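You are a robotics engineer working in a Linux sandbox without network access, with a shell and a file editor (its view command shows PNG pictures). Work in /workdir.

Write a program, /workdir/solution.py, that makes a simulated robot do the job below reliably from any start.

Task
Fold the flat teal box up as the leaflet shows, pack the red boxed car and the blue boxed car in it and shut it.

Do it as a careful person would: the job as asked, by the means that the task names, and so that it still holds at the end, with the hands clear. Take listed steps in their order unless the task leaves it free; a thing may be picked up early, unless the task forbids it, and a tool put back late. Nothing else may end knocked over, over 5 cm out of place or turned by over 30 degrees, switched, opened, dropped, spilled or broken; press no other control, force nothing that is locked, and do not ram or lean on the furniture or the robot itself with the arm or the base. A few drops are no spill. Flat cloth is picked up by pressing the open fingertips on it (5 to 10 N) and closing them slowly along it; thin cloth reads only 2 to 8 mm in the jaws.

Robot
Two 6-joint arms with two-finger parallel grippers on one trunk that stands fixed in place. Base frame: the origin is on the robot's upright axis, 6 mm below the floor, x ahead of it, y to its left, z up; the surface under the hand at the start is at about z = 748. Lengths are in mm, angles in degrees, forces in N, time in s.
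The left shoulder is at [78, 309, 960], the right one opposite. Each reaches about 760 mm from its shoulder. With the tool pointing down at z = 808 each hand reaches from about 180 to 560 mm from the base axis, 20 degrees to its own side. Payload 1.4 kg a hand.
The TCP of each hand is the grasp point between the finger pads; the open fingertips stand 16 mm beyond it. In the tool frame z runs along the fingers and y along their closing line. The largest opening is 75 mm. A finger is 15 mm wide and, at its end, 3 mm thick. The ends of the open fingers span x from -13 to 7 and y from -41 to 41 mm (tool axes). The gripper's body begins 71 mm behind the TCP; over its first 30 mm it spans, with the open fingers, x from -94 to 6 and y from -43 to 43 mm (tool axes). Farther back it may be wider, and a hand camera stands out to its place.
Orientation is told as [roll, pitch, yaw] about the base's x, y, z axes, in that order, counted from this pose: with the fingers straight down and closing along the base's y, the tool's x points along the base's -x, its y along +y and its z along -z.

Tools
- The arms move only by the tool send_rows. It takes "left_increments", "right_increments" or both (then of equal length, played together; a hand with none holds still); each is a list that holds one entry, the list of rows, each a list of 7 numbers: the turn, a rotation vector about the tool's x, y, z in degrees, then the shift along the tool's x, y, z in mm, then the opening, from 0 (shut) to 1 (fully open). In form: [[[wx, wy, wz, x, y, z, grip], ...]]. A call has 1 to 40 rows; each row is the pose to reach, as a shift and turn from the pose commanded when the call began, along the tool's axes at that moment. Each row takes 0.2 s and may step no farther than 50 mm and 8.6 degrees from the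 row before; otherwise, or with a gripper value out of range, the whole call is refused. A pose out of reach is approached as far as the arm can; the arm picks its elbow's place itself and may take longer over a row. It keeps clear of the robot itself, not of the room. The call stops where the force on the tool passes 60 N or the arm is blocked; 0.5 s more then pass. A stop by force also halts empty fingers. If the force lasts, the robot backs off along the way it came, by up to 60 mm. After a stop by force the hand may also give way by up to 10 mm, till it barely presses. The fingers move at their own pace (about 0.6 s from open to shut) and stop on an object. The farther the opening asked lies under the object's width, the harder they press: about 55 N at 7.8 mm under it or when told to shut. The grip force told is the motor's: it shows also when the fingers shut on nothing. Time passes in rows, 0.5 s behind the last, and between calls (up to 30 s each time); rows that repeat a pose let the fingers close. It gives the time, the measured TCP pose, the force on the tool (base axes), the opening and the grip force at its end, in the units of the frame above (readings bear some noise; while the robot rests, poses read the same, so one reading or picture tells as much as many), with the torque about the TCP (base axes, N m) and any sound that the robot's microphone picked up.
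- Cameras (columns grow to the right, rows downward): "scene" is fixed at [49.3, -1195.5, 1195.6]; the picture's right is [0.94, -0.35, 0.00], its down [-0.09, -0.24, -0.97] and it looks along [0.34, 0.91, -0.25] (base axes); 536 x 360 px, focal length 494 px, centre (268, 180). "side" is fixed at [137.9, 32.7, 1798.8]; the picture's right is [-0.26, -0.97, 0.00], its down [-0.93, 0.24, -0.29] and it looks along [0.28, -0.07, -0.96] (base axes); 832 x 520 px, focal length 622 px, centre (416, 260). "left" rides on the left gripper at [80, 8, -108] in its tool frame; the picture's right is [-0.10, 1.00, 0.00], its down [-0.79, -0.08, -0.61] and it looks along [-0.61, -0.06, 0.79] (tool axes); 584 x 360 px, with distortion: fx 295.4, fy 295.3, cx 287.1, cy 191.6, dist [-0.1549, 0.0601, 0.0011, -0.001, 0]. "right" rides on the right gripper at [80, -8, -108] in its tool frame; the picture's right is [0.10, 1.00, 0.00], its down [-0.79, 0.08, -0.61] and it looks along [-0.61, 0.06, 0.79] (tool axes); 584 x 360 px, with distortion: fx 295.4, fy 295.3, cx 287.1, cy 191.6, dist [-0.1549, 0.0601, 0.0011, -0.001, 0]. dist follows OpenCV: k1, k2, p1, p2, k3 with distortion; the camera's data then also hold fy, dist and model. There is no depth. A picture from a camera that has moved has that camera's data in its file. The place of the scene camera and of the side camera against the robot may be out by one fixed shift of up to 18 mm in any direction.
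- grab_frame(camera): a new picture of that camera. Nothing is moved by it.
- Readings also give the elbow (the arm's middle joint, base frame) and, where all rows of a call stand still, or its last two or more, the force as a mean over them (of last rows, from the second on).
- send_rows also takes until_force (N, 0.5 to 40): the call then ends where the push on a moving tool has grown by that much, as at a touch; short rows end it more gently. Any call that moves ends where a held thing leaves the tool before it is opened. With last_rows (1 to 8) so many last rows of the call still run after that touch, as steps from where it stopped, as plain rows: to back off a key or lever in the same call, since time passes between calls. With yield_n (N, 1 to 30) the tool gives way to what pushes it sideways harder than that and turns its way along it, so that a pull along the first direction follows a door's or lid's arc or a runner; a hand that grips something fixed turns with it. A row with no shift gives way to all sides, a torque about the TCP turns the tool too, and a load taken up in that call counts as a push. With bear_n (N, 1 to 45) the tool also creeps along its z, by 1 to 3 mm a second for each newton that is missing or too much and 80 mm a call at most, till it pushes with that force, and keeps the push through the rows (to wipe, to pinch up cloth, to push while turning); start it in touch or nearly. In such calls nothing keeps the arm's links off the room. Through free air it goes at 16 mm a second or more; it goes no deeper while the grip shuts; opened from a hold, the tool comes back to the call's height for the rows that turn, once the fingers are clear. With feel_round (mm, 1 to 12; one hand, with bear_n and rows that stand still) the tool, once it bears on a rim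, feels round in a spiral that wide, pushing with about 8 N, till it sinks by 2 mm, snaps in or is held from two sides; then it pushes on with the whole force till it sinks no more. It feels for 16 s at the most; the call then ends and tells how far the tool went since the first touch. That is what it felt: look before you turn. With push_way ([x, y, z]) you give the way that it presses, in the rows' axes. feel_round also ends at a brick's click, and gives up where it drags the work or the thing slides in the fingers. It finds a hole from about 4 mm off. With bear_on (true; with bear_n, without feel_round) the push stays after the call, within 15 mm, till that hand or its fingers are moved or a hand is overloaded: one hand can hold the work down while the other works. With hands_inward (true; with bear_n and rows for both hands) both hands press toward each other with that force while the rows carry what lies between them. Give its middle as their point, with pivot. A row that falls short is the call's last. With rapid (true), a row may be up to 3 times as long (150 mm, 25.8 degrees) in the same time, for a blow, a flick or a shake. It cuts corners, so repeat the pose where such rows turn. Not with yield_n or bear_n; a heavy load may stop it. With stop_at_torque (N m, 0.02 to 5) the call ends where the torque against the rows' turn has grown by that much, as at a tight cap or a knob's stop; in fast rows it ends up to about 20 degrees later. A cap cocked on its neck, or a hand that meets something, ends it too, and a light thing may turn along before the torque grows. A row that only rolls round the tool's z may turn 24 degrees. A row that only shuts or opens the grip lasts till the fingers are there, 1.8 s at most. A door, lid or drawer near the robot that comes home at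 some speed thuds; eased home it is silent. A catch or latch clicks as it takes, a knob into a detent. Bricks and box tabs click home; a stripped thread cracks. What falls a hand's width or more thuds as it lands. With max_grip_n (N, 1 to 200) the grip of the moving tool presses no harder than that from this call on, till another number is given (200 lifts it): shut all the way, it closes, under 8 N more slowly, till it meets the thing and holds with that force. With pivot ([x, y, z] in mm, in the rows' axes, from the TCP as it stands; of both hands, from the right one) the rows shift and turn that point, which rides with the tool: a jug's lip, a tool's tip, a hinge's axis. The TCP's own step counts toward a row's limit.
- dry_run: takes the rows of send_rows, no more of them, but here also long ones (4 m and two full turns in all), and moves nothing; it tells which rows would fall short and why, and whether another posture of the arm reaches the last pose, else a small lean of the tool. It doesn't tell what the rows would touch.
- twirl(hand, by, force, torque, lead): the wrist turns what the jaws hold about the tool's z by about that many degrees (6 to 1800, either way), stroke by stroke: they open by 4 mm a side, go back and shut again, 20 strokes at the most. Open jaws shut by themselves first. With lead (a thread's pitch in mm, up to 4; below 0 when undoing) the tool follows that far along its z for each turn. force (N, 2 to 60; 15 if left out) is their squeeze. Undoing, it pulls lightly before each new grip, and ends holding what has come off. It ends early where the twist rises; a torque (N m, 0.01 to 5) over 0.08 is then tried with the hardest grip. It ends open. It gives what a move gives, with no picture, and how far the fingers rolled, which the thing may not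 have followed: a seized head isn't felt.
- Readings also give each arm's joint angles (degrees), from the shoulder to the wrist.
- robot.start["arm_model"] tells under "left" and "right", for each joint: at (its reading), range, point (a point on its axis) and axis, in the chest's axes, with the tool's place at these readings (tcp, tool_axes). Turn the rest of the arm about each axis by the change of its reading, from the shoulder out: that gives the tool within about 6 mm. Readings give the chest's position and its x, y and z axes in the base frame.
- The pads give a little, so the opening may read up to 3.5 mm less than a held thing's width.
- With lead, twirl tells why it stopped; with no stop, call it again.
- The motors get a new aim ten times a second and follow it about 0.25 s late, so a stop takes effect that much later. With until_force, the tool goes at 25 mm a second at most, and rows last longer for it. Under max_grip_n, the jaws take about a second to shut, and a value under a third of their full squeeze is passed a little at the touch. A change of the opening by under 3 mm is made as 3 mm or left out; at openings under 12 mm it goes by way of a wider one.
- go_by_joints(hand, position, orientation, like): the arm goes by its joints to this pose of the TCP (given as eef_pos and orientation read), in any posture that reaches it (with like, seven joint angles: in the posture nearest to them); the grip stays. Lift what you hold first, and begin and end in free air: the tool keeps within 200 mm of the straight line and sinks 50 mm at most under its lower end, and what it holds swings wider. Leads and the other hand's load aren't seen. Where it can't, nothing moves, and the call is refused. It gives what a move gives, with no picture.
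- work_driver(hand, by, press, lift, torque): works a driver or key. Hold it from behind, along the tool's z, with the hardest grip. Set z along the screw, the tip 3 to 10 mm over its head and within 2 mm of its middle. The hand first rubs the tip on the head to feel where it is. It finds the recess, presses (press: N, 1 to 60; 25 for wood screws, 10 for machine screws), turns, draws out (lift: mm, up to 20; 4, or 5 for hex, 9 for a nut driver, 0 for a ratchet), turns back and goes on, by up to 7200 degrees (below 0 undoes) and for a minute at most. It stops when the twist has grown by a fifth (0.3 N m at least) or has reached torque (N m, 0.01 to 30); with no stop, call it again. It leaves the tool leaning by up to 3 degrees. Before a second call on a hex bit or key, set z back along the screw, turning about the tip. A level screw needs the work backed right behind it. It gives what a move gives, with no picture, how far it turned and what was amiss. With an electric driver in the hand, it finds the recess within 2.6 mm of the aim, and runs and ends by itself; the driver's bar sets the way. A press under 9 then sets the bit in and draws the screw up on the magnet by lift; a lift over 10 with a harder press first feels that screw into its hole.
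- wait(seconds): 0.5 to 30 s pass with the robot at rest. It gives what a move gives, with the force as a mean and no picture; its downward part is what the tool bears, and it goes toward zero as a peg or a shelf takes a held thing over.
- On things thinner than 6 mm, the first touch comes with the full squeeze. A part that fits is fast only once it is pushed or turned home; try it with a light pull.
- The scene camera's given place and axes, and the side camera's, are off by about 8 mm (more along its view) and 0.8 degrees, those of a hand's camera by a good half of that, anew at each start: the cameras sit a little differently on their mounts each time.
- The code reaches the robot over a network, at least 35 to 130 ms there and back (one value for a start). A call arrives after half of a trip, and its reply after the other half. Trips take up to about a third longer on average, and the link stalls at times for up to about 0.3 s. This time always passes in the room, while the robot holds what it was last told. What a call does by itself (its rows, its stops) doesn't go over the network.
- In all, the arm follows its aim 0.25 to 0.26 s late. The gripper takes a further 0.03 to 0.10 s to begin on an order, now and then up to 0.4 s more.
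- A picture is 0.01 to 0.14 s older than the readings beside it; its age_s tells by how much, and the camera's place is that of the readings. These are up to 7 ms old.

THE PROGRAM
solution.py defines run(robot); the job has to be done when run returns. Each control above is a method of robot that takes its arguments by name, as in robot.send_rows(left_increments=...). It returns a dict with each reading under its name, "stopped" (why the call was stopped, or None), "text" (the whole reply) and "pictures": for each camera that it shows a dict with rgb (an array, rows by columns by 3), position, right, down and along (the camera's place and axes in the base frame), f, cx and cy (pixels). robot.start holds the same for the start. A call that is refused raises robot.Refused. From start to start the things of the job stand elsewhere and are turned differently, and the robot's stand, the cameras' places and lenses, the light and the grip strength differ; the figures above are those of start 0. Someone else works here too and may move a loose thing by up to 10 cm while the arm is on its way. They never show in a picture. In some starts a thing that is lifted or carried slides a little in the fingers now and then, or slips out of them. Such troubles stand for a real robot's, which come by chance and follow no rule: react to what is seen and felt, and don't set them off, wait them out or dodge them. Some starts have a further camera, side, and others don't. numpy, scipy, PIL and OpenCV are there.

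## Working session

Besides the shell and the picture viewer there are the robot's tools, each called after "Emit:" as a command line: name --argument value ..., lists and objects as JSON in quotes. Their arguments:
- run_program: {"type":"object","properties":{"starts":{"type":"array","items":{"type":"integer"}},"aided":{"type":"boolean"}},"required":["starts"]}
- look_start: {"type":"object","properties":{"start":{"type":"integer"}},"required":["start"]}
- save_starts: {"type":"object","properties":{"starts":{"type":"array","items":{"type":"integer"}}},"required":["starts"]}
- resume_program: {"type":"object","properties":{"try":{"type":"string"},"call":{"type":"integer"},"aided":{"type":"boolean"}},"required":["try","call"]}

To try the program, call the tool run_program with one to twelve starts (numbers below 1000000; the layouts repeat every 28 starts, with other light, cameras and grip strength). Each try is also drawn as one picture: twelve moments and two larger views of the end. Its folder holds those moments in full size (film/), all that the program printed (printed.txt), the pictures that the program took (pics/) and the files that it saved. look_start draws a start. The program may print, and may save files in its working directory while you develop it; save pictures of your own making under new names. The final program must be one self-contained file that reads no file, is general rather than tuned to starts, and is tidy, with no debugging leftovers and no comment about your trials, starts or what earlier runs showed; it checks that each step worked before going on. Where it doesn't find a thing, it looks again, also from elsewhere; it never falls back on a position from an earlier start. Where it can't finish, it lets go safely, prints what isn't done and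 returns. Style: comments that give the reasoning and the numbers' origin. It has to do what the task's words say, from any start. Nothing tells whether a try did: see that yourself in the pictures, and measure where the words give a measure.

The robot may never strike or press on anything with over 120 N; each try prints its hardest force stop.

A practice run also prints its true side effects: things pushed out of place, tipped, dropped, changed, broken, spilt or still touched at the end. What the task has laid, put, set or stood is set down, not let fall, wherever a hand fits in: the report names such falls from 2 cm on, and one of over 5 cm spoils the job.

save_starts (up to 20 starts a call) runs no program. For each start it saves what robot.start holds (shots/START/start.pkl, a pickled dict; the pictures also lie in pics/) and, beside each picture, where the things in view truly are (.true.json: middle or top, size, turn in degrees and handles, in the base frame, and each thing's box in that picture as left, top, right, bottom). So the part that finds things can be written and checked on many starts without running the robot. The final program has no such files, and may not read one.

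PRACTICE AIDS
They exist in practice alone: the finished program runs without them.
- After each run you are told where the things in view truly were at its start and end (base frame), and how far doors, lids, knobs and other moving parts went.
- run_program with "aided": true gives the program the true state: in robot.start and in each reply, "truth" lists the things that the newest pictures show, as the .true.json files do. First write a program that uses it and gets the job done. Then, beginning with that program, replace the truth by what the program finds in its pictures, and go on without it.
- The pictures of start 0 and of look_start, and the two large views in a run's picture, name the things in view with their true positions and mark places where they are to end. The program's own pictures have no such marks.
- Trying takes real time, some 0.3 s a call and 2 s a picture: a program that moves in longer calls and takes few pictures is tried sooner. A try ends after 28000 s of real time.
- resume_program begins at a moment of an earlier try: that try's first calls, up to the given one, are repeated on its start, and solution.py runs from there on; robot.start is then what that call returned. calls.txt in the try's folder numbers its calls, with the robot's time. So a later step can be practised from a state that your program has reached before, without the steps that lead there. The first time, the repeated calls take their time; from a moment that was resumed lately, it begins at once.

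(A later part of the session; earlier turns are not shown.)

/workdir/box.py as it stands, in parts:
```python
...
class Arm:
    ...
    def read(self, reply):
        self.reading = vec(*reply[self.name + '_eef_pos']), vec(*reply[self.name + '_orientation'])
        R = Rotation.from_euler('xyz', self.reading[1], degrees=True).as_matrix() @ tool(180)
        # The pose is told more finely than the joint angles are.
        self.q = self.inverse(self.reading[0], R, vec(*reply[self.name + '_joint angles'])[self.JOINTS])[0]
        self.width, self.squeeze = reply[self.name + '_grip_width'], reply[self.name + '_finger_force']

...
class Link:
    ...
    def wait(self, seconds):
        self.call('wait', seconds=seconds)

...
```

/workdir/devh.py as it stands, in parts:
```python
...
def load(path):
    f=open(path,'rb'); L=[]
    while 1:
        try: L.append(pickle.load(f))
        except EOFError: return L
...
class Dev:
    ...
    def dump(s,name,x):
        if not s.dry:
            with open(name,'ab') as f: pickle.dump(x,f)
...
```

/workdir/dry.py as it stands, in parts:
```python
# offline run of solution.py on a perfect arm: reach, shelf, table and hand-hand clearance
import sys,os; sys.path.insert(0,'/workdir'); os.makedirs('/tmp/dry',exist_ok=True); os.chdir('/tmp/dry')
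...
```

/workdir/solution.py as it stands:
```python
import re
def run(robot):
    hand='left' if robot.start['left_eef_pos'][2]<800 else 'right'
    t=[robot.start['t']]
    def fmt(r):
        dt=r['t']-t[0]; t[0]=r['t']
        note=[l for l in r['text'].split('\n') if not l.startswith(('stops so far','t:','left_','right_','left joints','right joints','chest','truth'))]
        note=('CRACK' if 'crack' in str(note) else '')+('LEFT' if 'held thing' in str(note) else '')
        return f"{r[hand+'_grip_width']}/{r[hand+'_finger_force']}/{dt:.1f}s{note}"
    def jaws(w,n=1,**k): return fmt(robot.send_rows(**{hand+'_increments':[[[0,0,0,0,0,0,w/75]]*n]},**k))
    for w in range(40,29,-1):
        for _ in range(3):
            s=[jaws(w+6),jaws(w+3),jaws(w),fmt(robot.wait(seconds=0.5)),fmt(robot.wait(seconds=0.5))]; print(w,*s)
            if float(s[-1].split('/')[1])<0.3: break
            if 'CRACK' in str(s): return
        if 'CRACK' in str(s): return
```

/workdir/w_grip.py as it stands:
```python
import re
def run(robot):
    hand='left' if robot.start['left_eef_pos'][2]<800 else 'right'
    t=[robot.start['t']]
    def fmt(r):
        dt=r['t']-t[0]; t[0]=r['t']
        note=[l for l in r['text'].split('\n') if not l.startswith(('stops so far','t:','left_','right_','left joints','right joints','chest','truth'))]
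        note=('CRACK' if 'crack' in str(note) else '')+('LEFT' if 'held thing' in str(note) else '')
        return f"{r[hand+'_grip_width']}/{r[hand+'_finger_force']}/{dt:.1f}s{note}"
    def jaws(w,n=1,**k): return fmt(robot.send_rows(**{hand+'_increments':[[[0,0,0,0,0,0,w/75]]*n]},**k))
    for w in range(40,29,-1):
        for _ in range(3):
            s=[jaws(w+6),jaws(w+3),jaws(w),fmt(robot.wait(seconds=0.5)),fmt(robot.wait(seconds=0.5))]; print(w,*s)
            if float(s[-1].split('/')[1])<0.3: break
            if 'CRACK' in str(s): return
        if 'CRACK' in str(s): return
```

Emit:
resume_program --try "087_start16" --call 22

```text
start 16: the program ran to its end; ended at 80 s after 25 calls; force stops 0; side effects: boxed car broken; picture: runs/095_start16/film.png
truly, at the start (base frame, mm): flat teal box middle [316.0, -48.0, 736.0], turned -104.0 degrees; boxed car middle [474.0, 129.0, 747.0], turned -169.0 degrees; flat teal box inside top [318.0, -48.0, 737.0], turned -104.0 degrees; boxed car middle [332.0, -304.0, 747.0], turned 126.0 degrees; flat teal box right back ear middle [380.0, -164.0, 736.0], turned to 0.0 degrees (shut 90.0, open 0.0); flat teal box right side middle [293.0, -143.0, 736.0], turned to 0.0 degrees (shut 90.0, open 0.0); square mast middle [415.0, 353.0, 821.0], turned -94.0 degrees; flat teal box right lid wing middle [469.0, -176.0, 736.0], turned to 0.0 degrees (shut 90.0, open 0.0); flat teal box back wall middle [404.0, -69.0, 736.0], turned to -0.0 degrees (shut 90.0, open 0.0); block battery middle [278.0, 402.0, 745.0], turned -94.0 degrees; flat teal box right front ear middle [203.0, -121.0, 736.0], turned to -0.0 degrees (shut 90.0, open 0.0); knurled top nut middle [273.0, 477.0, 746.0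], turned 176.0 degrees; flat teal box lid middle [487.0, -90.0, 736.0], turned to -0.0 degrees (shut 90.0, open 0.0); battery cover middle [273.0, 322.0, 747.0], turned -94.0 degrees; flat teal box front wall middle [228.0, -27.0, 736.0], turned to -0.0 degrees (shut 90.0, open 0.0); white lamp pod middle [275.0, 568.0, 746.0], turned -94.0 degrees
truly, at the end (base frame, mm): flat teal box middle [316.0, -48.0, 736.0], turned -104.0 degrees; boxed car middle [474.0, 128.0, 747.0], turned -169.0 degrees; flat teal box inside top [318.0, -48.0, 737.0], turned -104.0 degrees; boxed car middle [332.0, -304.0, 747.0], turned 126.0 degrees; flat teal box left back ear middle [427.0, 26.0, 736.0], turned to 0.0 degrees (shut 90.0, open 0.0); flat teal box left lid wing middle [511.0, -5.0, 736.0], turned to 0.0 degrees (shut 90.0, open 0.0); flat teal box left side middle [339.0, 47.0, 736.0], turned to 0.0 degrees (shut 90.0, open 0.0); flat teal box back wall middle [404.0, -69.0, 736.0], turned to -0.0 degrees (shut 90.0, open 0.0); flat teal box lid middle [487.0, -90.0, 736.0], turned to -0.0 degrees (shut 90.0, open 0.0); flat teal box left front ear middle [249.0, 69.0, 736.0], turned to -0.0 degrees (shut 90.0, open 0.0); square mast middle [415.0, 353.0, 821.0], turned -94.0 degrees; flat teal box right back ear middle [380.0, -164.0, 736.0], turned to 0.0 degrees (shut 90.0, open 0.0); flat teal box lid flap middle [566.0, -109.0, 736.0], turned to 0.0 degrees (shut 90.0, open 0.0); flat teal box right side middle [293.0, -143.0, 736.0], turned to 0.0 degrees (shut 90.0, open 0.0); battery cover middle [273.0, 322.0, 747.0], turned -94.0 degrees; crank pulley middle [273.0, -439.0, 743.0], turned -94.0 degrees
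truly, parts that move: flat teal box right back ear turns from 90 (shut) to 0 (open) degrees: 0 at the start, 0 to 0 on the way, 0 at the end; flat teal box right side turns from 90 (shut) to 0 (open) degrees: 0 at the start, 0 to 0 on the way, 0 at the end; flat teal box right lid wing turns from 90 (shut) to 0 (open) degrees: 0 at the start, 0 to 0 on the way, 0 at the end; flat teal box back wall turns from 90 (shut) to 0 (open) degrees: -0 at the start, -0 to -0 on the way, -0 at the end; flat teal box right front ear turns from 90 (shut) to 0 (open) degrees: -0 at the start, -0 to -0 on the way, -0 at the end; flat teal box lid turns from 90 (shut) to 0 (open) degrees: -0 at the start, -0 to -0 on the way, -0 at the end; flat teal box front wall turns from 90 (shut) to 0 (open) degrees: -0 at the start, -0 to -0 on the way, -0 at the end; flat teal box left back ear turns from 90 (shut) to 0 (open) degrees: 0 at the start, 0 to 0 on the way, 0 at the end
40 45.9/0.1/0.9s 42.8/0.0/0.8s 39.7/0.1/1.2s 39.7/0.1/1.1s 39.7/0.0/1.1s
39 45.0/0.1/0.7s 41.9/0.1/1.3s 38.8/0.7/1.3s 38.8/0.7/1.0s 38.8/0.4/1.0s
39 45.0/0.0/1.4s 41.9/0.1/0.8s 39.1/0.9/1.3s 39.1/0.4/1.0s 39.1/0.7/1.0s
39 45.0/0.0/1.0s 41.9/0.0/0.8s 39.1/0.1/1.3s 39.1/0.2/1.0s 39.1/0.0/1.1s
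38 44.0/0.1/0.9s 40.9/0.0/0.8s 38.1/0.2/1.3sCRACK 38.1/0.2/1.0s 38.1/0.1/1.1s
```

Emit:
resume_program --try "087_start20" --call 22

```text
start 20: the program ran to its end; ended at 96 s after 35 calls; force stops 0; side effects: boxed car broken; picture: runs/096_start20/film.png
truly, at the start (base frame, mm): flat teal box middle [401.0, -14.0, 742.0], turned -98.0 degrees; boxed car middle [461.0, 234.0, 756.0], turned 92.0 degrees; flat teal box inside top [403.0, -14.0, 744.0], turned -98.0 degrees; boxed car middle [426.0, -188.0, 756.0], turned 161.0 degrees; battery cover middle [338.0, 420.0, 754.0], turned -94.0 degrees; block battery middle [344.0, 499.0, 751.0], turned -94.0 degrees; square mast middle [480.0, 450.0, 826.0], turned -94.0 degrees; flat teal box right front ear middle [296.0, -99.0, 742.0], turned to -0.0 degrees (shut 90.0, open 0.0); knurled top nut middle [339.0, 575.0, 752.0], turned 176.0 degrees; flat teal box right side middle [388.0, -112.0, 742.0], turned to 0.0 degrees (shut 90.0, open 0.0); flat teal box front wall middle [311.0, -2.0, 742.0], turned to -0.0 degrees (shut 90.0, open 0.0); flat teal box wall top middle [287.0, 2.0, 742.0], turned to -0.0 degrees (shut 90.0, open 0.0); flat teal box inner wall middle [262.0, 5.0, 742.0], turned to 0.0 degrees (shut 90.0, open 0.0); white lamp pod middle [342.0, 665.0, 753.0], turned -94.0 degrees; crank pulley middle [334.0, -342.0, 749.0], turned -94.0 degrees; flat teal box right back ear middle [477.0, -124.0, 742.0], turned to 0.0 degrees (shut 90.0, open 0.0)
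truly, at the end (base frame, mm): flat teal box middle [401.0, -14.0, 742.0], turned -98.0 degrees; boxed car middle [462.0, 234.0, 756.0], turned 92.0 degrees; flat teal box inside top [403.0, -14.0, 744.0], turned -98.0 degrees; boxed car middle [426.0, -188.0, 756.0], turned 161.0 degrees; flat teal box left side middle [415.0, 83.0, 742.0], turned to 0.0 degrees (shut 90.0, open 0.0); flat teal box left back ear middle [504.0, 70.0, 742.0], turned to 0.0 degrees (shut 90.0, open 0.0); flat teal box left front ear middle [323.0, 96.0, 742.0], turned to -0.0 degrees (shut 90.0, open 0.0); square mast middle [480.0, 450.0, 826.0], turned -94.0 degrees; battery cover middle [338.0, 420.0, 754.0], turned -94.0 degrees; crank pulley middle [334.0, -342.0, 749.0], turned -94.0 degrees; flat teal box left lid wing middle [591.0, 48.0, 742.0], turned to 0.0 degrees (shut 90.0, open 0.0); carburetor middle [324.0, -421.0, 753.0], turned -94.0 degrees; intake manifold middle [444.0, -350.0, 753.0], turned -94.0 degrees; flat teal box back wall middle [491.0, -27.0, 742.0], turned to -0.0 degrees (shut 90.0, open 0.0); flat teal box right front ear middle [296.0, -99.0, 742.0], turned to -0.0 degrees (shut 90.0, open 0.0); flat teal box right side middle [388.0, -112.0, 742.0], turned to 0.0 degrees (shut 90.0, open 0.0)
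truly, parts that move: flat teal box right front ear turns from 90 (shut) to 0 (open) degrees: -0 at the start, -0 to -0 on the way, -0 at the end; flat teal box right side turns from 90 (shut) to 0 (open) degrees: 0 at the start, 0 to 0 on the way, 0 at the end; flat teal box front wall turns from 90 (shut) to 0 (open) degrees: -0 at the start, -0 to -0 on the way, -0 at the end; flat teal box wall top turns from 90 (shut) to 0 (open) degrees: -0 at the start, -0 to -0 on the way, -0 at the end; flat teal box inner wall turns from 90 (shut) to 0 (open) degrees: 0 at the start, 0 to 0 on the way, 0 at the end; flat teal box right back ear turns from 90 (shut) to 0 (open) degrees: 0 at the start, 0 to 0 on the way, 0 at the end; flat teal box left side turns from 90 (shut) to 0 (open) degrees: 0 at the start, 0 to 0 on the way, 0 at the end; flat teal box left back ear turns from 90 (shut) to 0 (open) degrees: 0 at the start, 0 to 0 on the way, 0 at the end
40 45.6/0.1/0.9s 42.6/0.0/0.8s 39.5/0.0/1.3s 39.5/0.1/1.0s 39.5/0.1/1.1s
39 44.5/0.0/0.9s 41.4/0.1/1.3s 38.8/0.0/0.8s 38.8/0.1/1.0s 38.8/0.0/1.1s
38 43.7/0.0/1.0s 40.7/0.0/1.2s 37.6/0.0/0.8s 37.6/0.0/1.1s 37.6/0.1/1.0s
37 42.6/0.0/1.0s 39.5/0.1/1.3s 36.9/2.8/1.2s 36.9/2.6/1.1s 36.9/2.2/1.0s
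37 42.9/0.0/1.0s 39.9/0.0/1.3s 37.2/1.0/1.3s 37.2/1.1/1.0s 37.2/1.4/1.1s
37 43.3/0.0/0.9s 40.3/0.0/0.8s 37.2/0.6/1.3s 37.2/0.2/1.0s 37.2/0.7/1.1s
36 42.2/0.1/0.9s 39.1/0.0/0.8s 36.1/0.1/1.5sCRACKLEFT 36.1/0.0/1.1s 36.1/0.1/1.0s
```

```bash
cd /workdir && python - <<'E'
s=open('w_grip.py').read()
a=s.index("    for w in range")
s=s[:a]+'''    jaws(46); jaws(46,max_grip_n=9)
    for w in range(40,29,-1):
        for _ in range(4):
            s=[jaws(w+6),jaws(w),fmt(robot.wait(seconds=0.5)),fmt(robot.wait(seconds=0.5))]; print(w,*s)
            if 'CRACK' in str(s): break
            if float(s[-1].split('/')[1])<0.3: break
        if 'CRACK' in str(s): break
    for _ in range(4): print(jaws(45),jaws(0),fmt(robot.wait(seconds=0.5)))
'''
open('w_grip.py','w').write(s); open('solution.py','w').write(s)
E
```

```text
(no output)
```

Emit:
resume_program --try "087_start16" --call 22

```text
start 16: the program ran to its end; ended at 112 s after 54 calls; force stops 0; side effects: boxed car broken; boxed car is still touched; picture: runs/097_start16/film.png
truly, at the start (base frame, mm): flat teal box middle [316.0, -48.0, 736.0], turned -104.0 degrees; boxed car middle [474.0, 129.0, 747.0], turned -169.0 degrees; flat teal box inside top [318.0, -48.0, 737.0], turned -104.0 degrees; boxed car middle [332.0, -304.0, 747.0], turned 126.0 degrees; flat teal box right back ear middle [380.0, -164.0, 736.0], turned to 0.0 degrees (shut 90.0, open 0.0); flat teal box right side middle [293.0, -143.0, 736.0], turned to 0.0 degrees (shut 90.0, open 0.0); square mast middle [415.0, 353.0, 821.0], turned -94.0 degrees; flat teal box right lid wing middle [469.0, -176.0, 736.0], turned to 0.0 degrees (shut 90.0, open 0.0); flat teal box back wall middle [404.0, -69.0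, 736.0], turned to -0.0 degrees (shut 90.0, open 0.0); block battery middle [278.0, 402.0, 745.0], turned -94.0 degrees; flat teal box right front ear middle [203.0, -121.0, 736.0], turned to -0.0 degrees (shut 90.0, open 0.0); knurled top nut middle [273.0, 477.0, 746.0], turned 176.0 degrees; flat teal box lid middle [487.0, -90.0, 736.0], turned to -0.0 degrees (shut 90.0, open 0.0); battery cover middle [273.0, 322.0, 747.0], turned -94.0 degrees; flat teal box front wall middle [228.0, -27.0, 736.0], turned to -0.0 degrees (shut 90.0, open 0.0); white lamp pod middle [275.0, 568.0, 746.0], turned -94.0 degrees
truly, at the end (base frame, mm): flat teal box middle [316.0, -48.0, 736.0], turned -104.0 degrees; boxed car middle [477.0, 128.0, 747.0], turned -169.0 degrees; flat teal box inside top [318.0, -48.0, 737.0], turned -104.0 degrees; boxed car middle [332.0, -304.0, 747.0], turned 126.0 degrees; flat teal box left back ear middle [427.0, 26.0, 736.0], turned to 0.0 degrees (shut 90.0, open 0.0); flat teal box left lid wing middle [511.0, -5.0, 736.0], turned to 0.0 degrees (shut 90.0, open 0.0); flat teal box left side middle [339.0, 47.0, 736.0], turned to 0.0 degrees (shut 90.0, open 0.0); flat teal box back wall middle [404.0, -69.0, 736.0], turned to -0.0 degrees (shut 90.0, open 0.0); flat teal box lid middle [487.0, -90.0, 736.0], turned to -0.0 degrees (shut 90.0, open 0.0); flat teal box left front ear middle [249.0, 69.0, 736.0], turned to -0.0 degrees (shut 90.0, open 0.0); square mast middle [415.0, 353.0, 821.0], turned -94.0 degrees; flat teal box right back ear middle [380.0, -164.0, 736.0], turned to 0.0 degrees (shut 90.0, open 0.0); flat teal box lid flap middle [566.0, -109.0, 736.0], turned to 0.0 degrees (shut 90.0, open 0.0); flat teal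 box right side middle [293.0, -143.0, 736.0], turned to 0.0 degrees (shut 90.0, open 0.0); battery cover middle [273.0, 322.0, 747.0], turned -94.0 degrees; crank pulley middle [273.0, -439.0, 743.0], turned -94.0 degrees
truly, parts that move: flat teal box right back ear turns from 90 (shut) to 0 (open) degrees: 0 at the start, 0 to 0 on the way, 0 at the end; flat teal box right side turns from 90 (shut) to 0 (open) degrees: 0 at the start, 0 to 0 on the way, 0 at the end; flat teal box right lid wing turns from 90 (shut) to 0 (open) degrees: 0 at the start, 0 to 0 on the way, 0 at the end; flat teal box back wall turns from 90 (shut) to 0 (open) degrees: -0 at the start, -0 to -0 on the way, -0 at the end; flat teal box right front ear turns from 90 (shut) to 0 (open) degrees: -0 at the start, -0 to -0 on the way, -0 at the end; flat teal box lid turns from 90 (shut) to 0 (open) degrees: -0 at the start, -0 to -0 on the way, -0 at the end; flat teal box front wall turns from 90 (shut) to 0 (open) degrees: -0 at the start, -0 to -0 on the way, -0 at the end; flat teal box left back ear turns from 90 (shut) to 0 (open) degrees: 0 at the start, 0 to 0 on the way, 0 at the end
40 45.9/0.0/0.7s 41.9/0.0/0.8s 41.9/0.1/1.0s 41.9/0.0/1.1s
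39 45.0/0.1/1.3s 38.8/0.6/0.9s 38.8/1.0/1.1s 38.8/0.5/1.0s
39 45.0/0.2/1.2s 38.8/0.5/0.9s 38.8/0.7/1.1s 38.8/0.3/1.0s
39 45.0/0.0/0.8s 38.4/2.2/1.5s 38.4/2.0/1.1s 38.4/2.4/1.0s
39 45.3/0.0/0.9s 38.8/0.7/0.8s 38.8/1.7/1.0s 38.8/1.1/1.1s
38 43.7/0.1/1.0s 38.1/3.0/1.1sLEFT 38.1/2.6/1.1s 38.1/3.1/1.0s
38 44.0/0.1/1.0s 36.9/5.7/0.7s 36.6/5.3/1.1s 36.6/4.6/1.0s
38 43.7/0.0/0.8s 37.8/0.3/0.9s 37.8/0.7/1.1s 37.8/0.4/1.0s
38 43.7/0.0/0.8s 37.8/0.8/0.9s 37.8/0.4/1.1s 37.8/0.8/1.0s
37 42.8/0.1/1.0s 36.6/0.0/1.5sCRACK 36.6/0.1/1.0s 36.6/0.1/1.1s
44.6/0.0/1.1s 28.5/8.8/1.7s 28.5/8.5/1.1s
44.6/0.1/0.9s 27.9/8.7/2.2s 27.9/8.1/1.0s
45.0/0.1/1.0s 27.6/8.7/2.0s 27.6/8.1/1.0s
44.6/0.0/1.0s 27.9/6.9/1.9s 27.9/6.5/1.1s
```

Emit:
resume_program --try "087_start20" --call 22

```text
start 20: the program ran to its end; ended at 108 s after 46 calls; force stops 0; side effects: boxed car broken; boxed car is still touched; picture: runs/098_start20/film.png
truly, at the start (base frame, mm): flat teal box middle [401.0, -14.0, 742.0], turned -98.0 degrees; boxed car middle [461.0, 234.0, 756.0], turned 92.0 degrees; flat teal box inside top [403.0, -14.0, 744.0], turned -98.0 degrees; boxed car middle [426.0, -188.0, 756.0], turned 161.0 degrees; battery cover middle [338.0, 420.0, 754.0], turned -94.0 degrees; block battery middle [344.0, 499.0, 751.0], turned -94.0 degrees; square mast middle [480.0, 450.0, 826.0], turned -94.0 degrees; flat teal box right front ear middle [296.0, -99.0, 742.0], turned to -0.0 degrees (shut 90.0, open 0.0); knurled top nut middle [339.0, 575.0, 752.0], turned 176.0 degrees; flat teal box right side middle [388.0, -112.0, 742.0], turned to 0.0 degrees (shut 90.0, open 0.0); flat teal box front wall middle [311.0, -2.0, 742.0], turned to -0.0 degrees (shut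 90.0, open 0.0); flat teal box wall top middle [287.0, 2.0, 742.0], turned to -0.0 degrees (shut 90.0, open 0.0); flat teal box inner wall middle [262.0, 5.0, 742.0], turned to 0.0 degrees (shut 90.0, open 0.0); white lamp pod middle [342.0, 665.0, 753.0], turned -94.0 degrees; crank pulley middle [334.0, -342.0, 749.0], turned -94.0 degrees; flat teal box right back ear middle [477.0, -124.0, 742.0], turned to 0.0 degrees (shut 90.0, open 0.0)
truly, at the end (base frame, mm): flat teal box middle [401.0, -14.0, 742.0], turned -98.0 degrees; boxed car middle [462.0, 234.0, 756.0], turned 92.0 degrees; flat teal box inside top [403.0, -14.0, 744.0], turned -98.0 degrees; boxed car middle [426.0, -188.0, 756.0], turned 161.0 degrees; flat teal box left side middle [415.0, 83.0, 742.0], turned to 0.0 degrees (shut 90.0, open 0.0); flat teal box left back ear middle [504.0, 70.0, 742.0], turned to 0.0 degrees (shut 90.0, open 0.0); flat teal box left front ear middle [323.0, 96.0, 742.0], turned to -0.0 degrees (shut 90.0, open 0.0); square mast middle [480.0, 450.0, 826.0], turned -94.0 degrees; battery cover middle [338.0, 420.0, 754.0], turned -94.0 degrees; crank pulley middle [334.0, -342.0, 749.0], turned -94.0 degrees; flat teal box left lid wing middle [591.0, 48.0, 742.0], turned to 0.0 degrees (shut 90.0, open 0.0); carburetor middle [324.0, -421.0, 753.0], turned -94.0 degrees; intake manifold middle [444.0, -350.0, 753.0], turned -94.0 degrees; flat teal box back wall middle [491.0, -27.0, 742.0], turned to -0.0 degrees (shut 90.0, open 0.0); flat teal box right front ear middle [296.0, -99.0, 742.0], turned to -0.0 degrees (shut 90.0, open 0.0); flat teal box right side middle [388.0, -112.0, 742.0], turned to 0.0 degrees (shut 90.0, open 0.0)
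truly, parts that move: flat teal box right front ear turns from 90 (shut) to 0 (open) degrees: -0 at the start, -0 to -0 on the way, -0 at the end; flat teal box right side turns from 90 (shut) to 0 (open) degrees: 0 at the start, 0 to 0 on the way, 0 at the end; flat teal box front wall turns from 90 (shut) to 0 (open) degrees: -0 at the start, -0 to -0 on the way, -0 at the end; flat teal box wall top turns from 90 (shut) to 0 (open) degrees: -0 at the start, -0 to -0 on the way, -0 at the end; flat teal box inner wall turns from 90 (shut) to 0 (open) degrees: 0 at the start, 0 to 0 on the way, 0 at the end; flat teal box right back ear turns from 90 (shut) to 0 (open) degrees: 0 at the start, 0 to 0 on the way, 0 at the end; flat teal box left side turns from 90 (shut) to 0 (open) degrees: 0 at the start, 0 to 0 on the way, 0 at the end; flat teal box left back ear turns from 90 (shut) to 0 (open) degrees: 0 at the start, 0 to 0 on the way, 0 at the end
40 45.6/0.1/0.8s 39.5/0.0/0.9s 39.5/0.0/1.1s 39.5/0.0/1.0s
39 44.8/0.1/0.8s 40.7/0.1/1.0s 40.7/0.0/1.0s 40.7/0.0/1.1s
38 43.7/0.0/1.2s 37.6/0.1/0.8s 37.6/0.1/1.1s 37.6/0.1/1.0s
37 42.6/0.0/1.0s 36.9/3.0/0.9s 36.9/3.2/1.1s 36.9/2.6/1.1s
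37 42.9/0.0/0.9s 37.2/1.1/0.9s 37.2/1.6/1.0s 37.2/1.1/1.1s
37 43.3/0.1/1.0s 37.2/0.5/0.9s 37.2/0.2/1.1s 37.2/0.3/1.0s
37 43.3/0.1/0.8s 37.2/0.4/1.0s 37.2/0.6/1.0s 37.2/0.7/1.1s
36 42.2/0.1/0.9s 36.5/22.6/0.8s 36.1/0.0/1.1sCRACK 36.1/0.1/1.0s
45.2/0.1/1.0s 33.1/12.0/2.1s 33.1/11.8/1.0s
44.8/0.1/1.0s 33.1/11.4/2.0s 33.1/11.5/1.1s
44.8/0.1/1.0s 33.1/7.3/1.5s 33.1/7.0/1.1s
45.2/0.0/0.9s 32.7/13.1/1.6s 32.7/13.4/1.1s
```

```bash
cd /workdir && python - <<'E'
s=open('w_grip.py').read()
a=s.index("    jaws(46); jaws")
s=s[:a]+'''    def quick(w,z,**k): return fmt(robot.send_rows(**{hand+'_increments':[[[0,0,0,0,0,z,w/75]]]},**k))
    z=2
    for s in range(50,38,-1):
        out=[]
        for _ in range(4):
            jaws(58); z=-z
            out+=[jaws(s,max_grip_n=200).split('/')[0],quick(0,z,max_grip_n=6),fmt(robot.wait(seconds=0.5)),'|']
        print(s,*out)
        if 'CRACK' in str(out): break
'''
open('w_grip.py','w').write(s); open('solution.py','w').write(s)
E
```

```text
(no output)
```

Emit:
resume_program --try "087_start20" --call 22

```text
start 20: the program ran to its end; ended at 256 s after 192 calls; force stops 0; side effects: boxed car is still touched; picture: runs/099_start20/film.png
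truly, at the start (base frame, mm): flat teal box middle [401.0, -14.0, 742.0], turned -98.0 degrees; boxed car middle [461.0, 234.0, 756.0], turned 92.0 degrees; flat teal box inside top [403.0, -14.0, 744.0], turned -98.0 degrees; boxed car middle [426.0, -188.0, 756.0], turned 161.0 degrees; battery cover middle [338.0, 420.0, 754.0], turned -94.0 degrees; block battery middle [344.0, 499.0, 751.0], turned -94.0 degrees; square mast middle [480.0, 450.0, 826.0], turned -94.0 degrees; flat teal box right front ear middle [296.0, -99.0, 742.0], turned to -0.0 degrees (shut 90.0, open 0.0); knurled top nut middle [339.0, 575.0, 752.0], turned 176.0 degrees; flat teal box right side middle [388.0, -112.0, 742.0], turned to 0.0 degrees (shut 90.0, open 0.0); flat teal box front wall middle [311.0, -2.0, 742.0], turned to -0.0 degrees (shut 90.0, open 0.0); flat teal box wall top middle [287.0, 2.0, 742.0], turned to -0.0 degrees (shut 90.0, open 0.0); flat teal box inner wall middle [262.0, 5.0, 742.0], turned to 0.0 degrees (shut 90.0, open 0.0); white lamp pod middle [342.0, 665.0, 753.0], turned -94.0 degrees; crank pulley middle [334.0, -342.0, 749.0], turned -94.0 degrees; flat teal box right back ear middle [477.0, -124.0, 742.0], turned to 0.0 degrees (shut 90.0, open 0.0)
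truly, at the end (base frame, mm): flat teal box middle [401.0, -14.0, 742.0], turned -98.0 degrees; boxed car middle [462.0, 235.0, 756.0], turned 92.0 degrees; flat teal box inside top [403.0, -14.0, 744.0], turned -98.0 degrees; boxed car middle [426.0, -188.0, 756.0], turned 161.0 degrees; flat teal box left side middle [415.0, 83.0, 742.0], turned to 0.0 degrees (shut 90.0, open 0.0); flat teal box left back ear middle [504.0, 70.0, 742.0], turned to 0.0 degrees (shut 90.0, open 0.0); flat teal box left front ear middle [323.0, 96.0, 742.0], turned to -0.0 degrees (shut 90.0, open 0.0); square mast middle [480.0, 450.0, 826.0], turned -94.0 degrees; battery cover middle [338.0, 420.0, 754.0], turned -94.0 degrees; crank pulley middle [334.0, -342.0, 749.0], turned -94.0 degrees; flat teal box left lid wing middle [591.0, 48.0, 742.0], turned to 0.0 degrees (shut 90.0, open 0.0); carburetor middle [324.0, -421.0, 753.0], turned -94.0 degrees; intake manifold middle [444.0, -350.0, 753.0], turned -94.0 degrees; flat teal box back wall middle [491.0, -27.0, 742.0], turned to -0.0 degrees (shut 90.0, open 0.0); flat teal box right front ear middle [296.0, -99.0, 742.0], turned to -0.0 degrees (shut 90.0, open 0.0); flat teal box right side middle [388.0, -112.0, 742.0], turned to 0.0 degrees (shut 90.0, open 0.0)
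truly, parts that move: flat teal box right front ear turns from 90 (shut) to 0 (open) degrees: -0 at the start, -0 to -0 on the way, -0 at the end; flat teal box right side turns from 90 (shut) to 0 (open) degrees: 0 at the start, 0 to 0 on the way, 0 at the end; flat teal box front wall turns from 90 (shut) to 0 (open) degrees: -0 at the start, -0 to -0 on the way, -0 at the end; flat teal box wall top turns from 90 (shut) to 0 (open) degrees: -0 at the start, -0 to -0 on the way, -0 at the end; flat teal box inner wall turns from 90 (shut) to 0 (open) degrees: 0 at the start, 0 to 0 on the way, 0 at the end; flat teal box right back ear turns from 90 (shut) to 0 (open) degrees: 0 at the start, 0 to 0 on the way, 0 at the end; flat teal box left side turns from 90 (shut) to 0 (open) degrees: 0 at the start, 0 to 0 on the way, 0 at the end; flat teal box left back ear turns from 90 (shut) to 0 (open) degrees: 0 at the start, 0 to 0 on the way, 0 at the end
50 49.8 36.5/13.7/1.3s 36.5/7.7/1.0s | 49.8 36.5/9.8/1.2s 36.5/9.7/1.1s | 50.5 36.5/7.0/1.3s 36.5/7.3/1.1s | 49.8 36.5/10.7/1.3s 36.5/10.7/1.0s |
49 49.4 36.9/2.6/1.0s 36.5/7.5/1.1s | 48.6 36.5/12.8/1.3s 36.5/7.5/1.0s | 48.6 38.8/0.1/0.8s 36.5/7.4/1.1s | 48.6 36.5/13.3/1.3s 36.5/7.8/1.0s |
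48 47.5 37.6/0.0/0.8s 36.9/6.1/1.1s | 47.9 36.9/6.1/1.3s 36.9/5.6/1.0s | 47.9 37.6/0.1/0.7s 36.5/9.7/1.1s | 48.3 36.1/11.0/1.5s 36.5/7.4/1.0s |
47 46.7 36.5/22.7/1.2s 36.5/7.1/1.1s | 46.7 37.6/0.1/0.8s 36.5/9.9/1.0s | 47.5 36.5/22.6/1.2s 36.5/7.1/1.1s | 46.7 36.1/20.2/1.3s 36.9/6.8/1.1s |
46 45.6 36.5/5.9/1.3s 36.5/7.4/1.1s | 45.6 36.9/6.4/0.8s 36.9/6.2/1.0s | 45.6 36.1/21.7/1.2s 36.5/7.7/1.1s | 45.6 36.9/10.6/0.8s 36.5/7.5/1.1s |
45 44.5 36.9/6.9/1.3s 36.9/6.5/1.0s | 44.8 36.9/5.8/0.8s 36.9/6.1/1.1s | 44.8 36.5/10.2/1.3s 36.5/10.3/1.0s | 45.2 36.1/21.4/1.3s 36.5/7.8/1.1s |
44 43.7 36.5/10.9/0.8s 36.5/7.2/1.0s | 43.7 36.5/10.3/1.2s 36.5/10.0/1.1s | 44.5 36.9/7.5/0.8s 36.5/6.9/1.0s | 43.7 36.5/9.7/1.2s 36.5/9.7/1.1s |
43 43.3 36.5/11.4/0.8s 36.5/7.2/1.0s | 42.6 36.5/7.0/1.3s 36.5/7.5/1.0s | 42.6 36.5/13.3/0.8s 36.5/6.9/1.1s | 42.6 36.5/6.7/1.3s 36.5/7.2/1.0s |
42 41.4 36.9/6.5/1.2s 36.9/6.1/1.1s | 41.8 36.9/6.1/1.3s 36.9/5.8/1.0s | 41.8 36.5/10.0/1.2s 36.5/9.7/1.1s | 42.6 36.5/13.7/1.3s 36.5/7.1/1.0s |
41 40.7 36.5/6.3/1.3s 36.5/6.6/1.0s | 40.7 36.5/10.0/0.8s 36.5/10.3/1.0s | 41.4 36.5/6.6/1.3s 36.5/6.9/1.0s | 40.7 36.5/10.4/0.8s 36.5/10.1/1.1s |
40 40.3 36.5/7.1/1.3s 36.5/7.3/1.0s | 39.5 36.5/7.5/1.2s 36.5/7.5/1.1s | 39.5 36.5/7.6/1.3s 36.5/6.9/1.0s | 39.5 36.5/6.9/1.2s 36.5/7.3/1.1s |
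39 38.8 36.9/6.2/0.8s 36.9/6.1/1.0s | 38.8 36.9/5.9/1.2s 36.9/6.1/1.1s | 38.8 36.9/5.4/1.3s 36.9/5.4/1.1s | 38.8 36.5/9.7/1.2s 36.5/10.3/1.1s |
```

```bash
cd /workdir && cat > w_grip.py <<'E'
import re,random,pickle
def run(robot):
    hand='left' if robot.start['left_eef_pos'][2]<800 else 'right'
    t=[robot.start['t']]
    def fmt(r):
        dt=r['t']-t[0]; t[0]=r['t']
        return r[hand+'_grip_width'],r[hand+'_finger_force'],round(dt,1),('C' if 'crack' in r['text'] else '')+('L' if 'held thing' in r['text'] else '')
    def jaws(w,n=1,**k): return fmt(robot.send_rows(**{hand+'_increments':[[[0,0,0,0,0,0,w/75]]*n]},**k))
    rnd=random.SystemRandom(); w=40; out=[]
    while w>14 and len(out)<70:
        L=rnd.choice((1,1,2,3,5,8,11))
        jaws(w+20); s=jaws(round(w)+rnd.choice((8,9,10)),max_grip_n=200)[0]
        a=jaws(0,1,max_grip_n=L); b=fmt(robot.wait(seconds=0.5)); w=b[0]
        out.append((L,s,a,b))
    pickle.dump(out,open('grips.pkl','wb'))
E
cp w_grip.py solution.py
cat > t44.py <<'E'
import glob,pickle,sys
import numpy as np
rows=[]
for f in sorted(glob.glob('runs/*/grips.pkl')):
    if f[5:8]<sys.argv[1]: continue
    w0={'16':39.1,'25':36.5}[f[14:16]]
    for i,(L,s,a,b) in enumerate(pickle.load(open(f,'rb'))):
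        w=b[0]+b[1]/12; d=(w0-s)%3
        rows.append((L,round(d,1),round(w0-w,1),f[5:16],i,round(w0,1),a,b)); w0=w
for r in sorted(rows): print(*r) if len(sys.argv)>2 else 0
for L in sorted({r[0] for r in rows}):
    print(L,'mean %.2f'%np.mean([r[2] for r in rows if r[0]==L]),' '.join(f'{r[1]}:{r[2]}' for r in sorted(rows) if r[0]==L))
E
```

```text
(no output)
```

Emit:
resume_program --try "087_start16" --call 22

```text
start 16: the program ran to its end; ended at 369 s after 280 calls; force stops 0; side effects: boxed car broken; boxed car is still touched; picture: runs/100_start16/film.png
truly, at the start (base frame, mm): flat teal box middle [316.0, -48.0, 736.0], turned -104.0 degrees; boxed car middle [474.0, 129.0, 747.0], turned -169.0 degrees; flat teal box inside top [318.0, -48.0, 737.0], turned -104.0 degrees; boxed car middle [332.0, -304.0, 747.0], turned 126.0 degrees; flat teal box right back ear middle [380.0, -164.0, 736.0], turned to 0.0 degrees (shut 90.0, open 0.0); flat teal box right side middle [293.0, -143.0, 736.0], turned to 0.0 degrees (shut 90.0, open 0.0); square mast middle [415.0, 353.0, 821.0], turned -94.0 degrees; flat teal box right lid wing middle [469.0, -176.0, 736.0], turned to 0.0 degrees (shut 90.0, open 0.0); flat teal box back wall middle [404.0, -69.0, 736.0], turned to -0.0 degrees (shut 90.0, open 0.0); block battery middle [278.0, 402.0, 745.0], turned -94.0 degrees; flat teal box right front ear middle [203.0, -121.0, 736.0], turned to -0.0 degrees (shut 90.0, open 0.0); knurled top nut middle [273.0, 477.0, 746.0], turned 176.0 degrees; flat teal box lid middle [487.0, -90.0, 736.0], turned to -0.0 degrees (shut 90.0, open 0.0); battery cover middle [273.0, 322.0, 747.0], turned -94.0 degrees; flat teal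 box front wall middle [228.0, -27.0, 736.0], turned to -0.0 degrees (shut 90.0, open 0.0); white lamp pod middle [275.0, 568.0, 746.0], turned -94.0 degrees
truly, at the end (base frame, mm): flat teal box middle [316.0, -48.0, 736.0], turned -104.0 degrees; boxed car middle [477.0, 128.0, 747.0], turned -169.0 degrees; flat teal box inside top [318.0, -48.0, 737.0], turned -104.0 degrees; boxed car middle [332.0, -304.0, 747.0], turned 126.0 degrees; flat teal box left back ear middle [427.0, 26.0, 736.0], turned to 0.0 degrees (shut 90.0, open 0.0); flat teal box left lid wing middle [511.0, -5.0, 736.0], turned to 0.0 degrees (shut 90.0, open 0.0); flat teal box left side middle [339.0, 47.0, 736.0], turned to 0.0 degrees (shut 90.0, open 0.0); flat teal box back wall middle [404.0, -69.0, 736.0], turned to -0.0 degrees (shut 90.0, open 0.0); flat teal box lid middle [487.0, -90.0, 736.0], turned to -0.0 degrees (shut 90.0, open 0.0); flat teal box left front ear middle [249.0, 69.0, 736.0], turned to -0.0 degrees (shut 90.0, open 0.0); square mast middle [415.0, 353.0, 821.0], turned -94.0 degrees; flat teal box lid flap middle [566.0, -109.0, 736.0], turned to 0.0 degrees (shut 90.0, open 0.0); flat teal box right back ear middle [380.0, -164.0, 736.0], turned to 0.0 degrees (shut 90.0, open 0.0); flat teal box right side middle [293.0, -143.0, 736.0], turned to 0.0 degrees (shut 90.0, open 0.0); battery cover middle [273.0, 322.0, 747.0], turned -94.0 degrees; crank pulley middle [273.0, -439.0, 743.0], turned -94.0 degrees
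truly, parts that move: flat teal box right back ear turns from 90 (shut) to 0 (open) degrees: 0 at the start, 0 to 0 on the way, 0 at the end; flat teal box right side turns from 90 (shut) to 0 (open) degrees: 0 at the start, 0 to 0 on the way, 0 at the end; flat teal box right lid wing turns from 90 (shut) to 0 (open) degrees: 0 at the start, 0 to 0 on the way, 0 at the end; flat teal box back wall turns from 90 (shut) to 0 (open) degrees: -0 at the start, -0 to -0 on the way, -0 at the end; flat teal box right front ear turns from 90 (shut) to 0 (open) degrees: -0 at the start, -0 to -0 on the way, -0 at the end; flat teal box lid turns from 90 (shut) to 0 (open) degrees: -0 at the start, -0 to -0 on the way, -0 at the end; flat teal box front wall turns from 90 (shut) to 0 (open) degrees: -0 at the start, -0 to -0 on the way, -0 at the end; flat teal box left back ear turns from 90 (shut) to 0 (open) degrees: 0 at the start, 0 to 0 on the way, 0 at the end
```

Emit:
resume_program --try "087_start25" --call 32

```text
start 25: the program ran to its end; ended at 415 s after 280 calls; force stops 0; side effects: boxed car broken; boxed car is still touched; picture: runs/101_start25/film.png
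truly, at the start (base frame, mm): flat teal box middle [298.0, 83.0, 738.0], turned -102.0 degrees; boxed car middle [300.0, 368.0, 750.0], turned -48.0 degrees; flat teal box inside top [300.0, 82.0, 740.0], turned -102.0 degrees; boxed car middle [362.0, -146.0, 750.0], turned 77.0 degrees; flat teal box right side middle [278.0, -13.0, 738.0], turned to 0.0 degrees (shut 90.0, open 0.0); flat teal box right front ear middle [187.0, 6.0, 738.0], turned to -0.0 degrees (shut 90.0, open 0.0); flat teal box right back ear middle [367.0, -32.0, 738.0], turned to 0.0 degrees (shut 90.0, open 0.0); flat teal box front wall middle [209.0, 101.0, 738.0], turned to -0.0 degrees (shut 90.0, open 0.0); flat teal box back wall middle [387.0, 64.0, 738.0], turned to -0.0 degrees (shut 90.0, open 0.0); flat teal box wall top middle [185.0, 106.0, 738.0], turned to -0.0 degrees (shut 90.0, open 0.0); flat teal box inner wall middle [161.0, 111.0, 738.0], turned to 0.0 degrees (shut 90.0, open 0.0); flat teal box right lid wing middle [456.0, -40.0, 738.0], turned to 0.0 degrees (shut 90.0, open 0.0); flat teal box left side middle [318.0, 179.0, 738.0], turned to 0.0 degrees (shut 90.0, open 0.0); flat teal box lid middle [471.0, 47.0, 738.0], turned to -0.0 degrees (shut 90.0, open 0.0); flat teal box left front ear middle [227.0, 197.0, 738.0], turned to -0.0 degrees (shut 90.0, open 0.0); flat teal box left back ear middle [406.0, 160.0, 738.0], turned to 0.0 degrees (shut 90.0, open 0.0)
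truly, at the end (base frame, mm): flat teal box middle [298.0, 83.0, 738.0], turned -102.0 degrees; boxed car middle [501.0, 207.0, 750.0], turned -2.0 degrees; flat teal box inside top [300.0, 82.0, 740.0], turned -102.0 degrees; boxed car middle [363.0, -146.0, 750.0], turned 78.0 degrees; flat teal box right back ear middle [367.0, -32.0, 738.0], turned to 0.0 degrees (shut 90.0, open 0.0); intake manifold middle [391.0, -274.0, 749.0], turned -86.0 degrees; flat teal box right lid wing middle [456.0, -40.0, 738.0], turned to 0.0 degrees (shut 90.0, open 0.0); crank pulley middle [281.0, -282.0, 745.0], turned -86.0 degrees; flat teal box right side middle [278.0, -13.0, 738.0], turned to 0.0 degrees (shut 90.0, open 0.0); finned valve cover middle [392.0, -355.0, 746.0], turned -86.0 degrees; flat teal box back wall middle [387.0, 64.0, 738.0], turned to -0.0 degrees (shut 90.0, open 0.0); carburetor middle [282.0, -362.0, 750.0], turned -86.0 degrees; flat teal box lid middle [471.0, 47.0, 738.0], turned to -0.0 degrees (shut 90.0, open 0.0); flat teal box left side middle [318.0, 179.0, 738.0], turned to 0.0 degrees (shut 90.0, open 0.0); flat teal box right front ear middle [187.0, 6.0, 738.0], turned to -0.0 degrees (shut 90.0, open 0.0); flat teal box left front ear middle [227.0, 197.0, 738.0], turned to -0.0 degrees (shut 90.0, open 0.0)
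truly, parts that move: flat teal box right side turns from 90 (shut) to 0 (open) degrees: 0 at the start, 0 to 0 on the way, 0 at the end; flat teal box right front ear turns from 90 (shut) to 0 (open) degrees: -0 at the start, -0 to -0 on the way, -0 at the end; flat teal box right back ear turns from 90 (shut) to 0 (open) degrees: 0 at the start, 0 to 0 on the way, 0 at the end; flat teal box front wall turns from 90 (shut) to 0 (open) degrees: -0 at the start, -0 to -0 on the way, -0 at the end; flat teal box back wall turns from 90 (shut) to 0 (open) degrees: -0 at the start, -0 to -0 on the way, -0 at the end; flat teal box wall top turns from 90 (shut) to 0 (open) degrees: -0 at the start, -0 to -0 on the way, -0 at the end; flat teal box inner wall turns from 90 (shut) to 0 (open) degrees: 0 at the start, 0 to 0 on the way, 0 at the end; flat teal box right lid wing turns from 90 (shut) to 0 (open) degrees: 0 at the start, 0 to 0 on the way, 0 at the end
```

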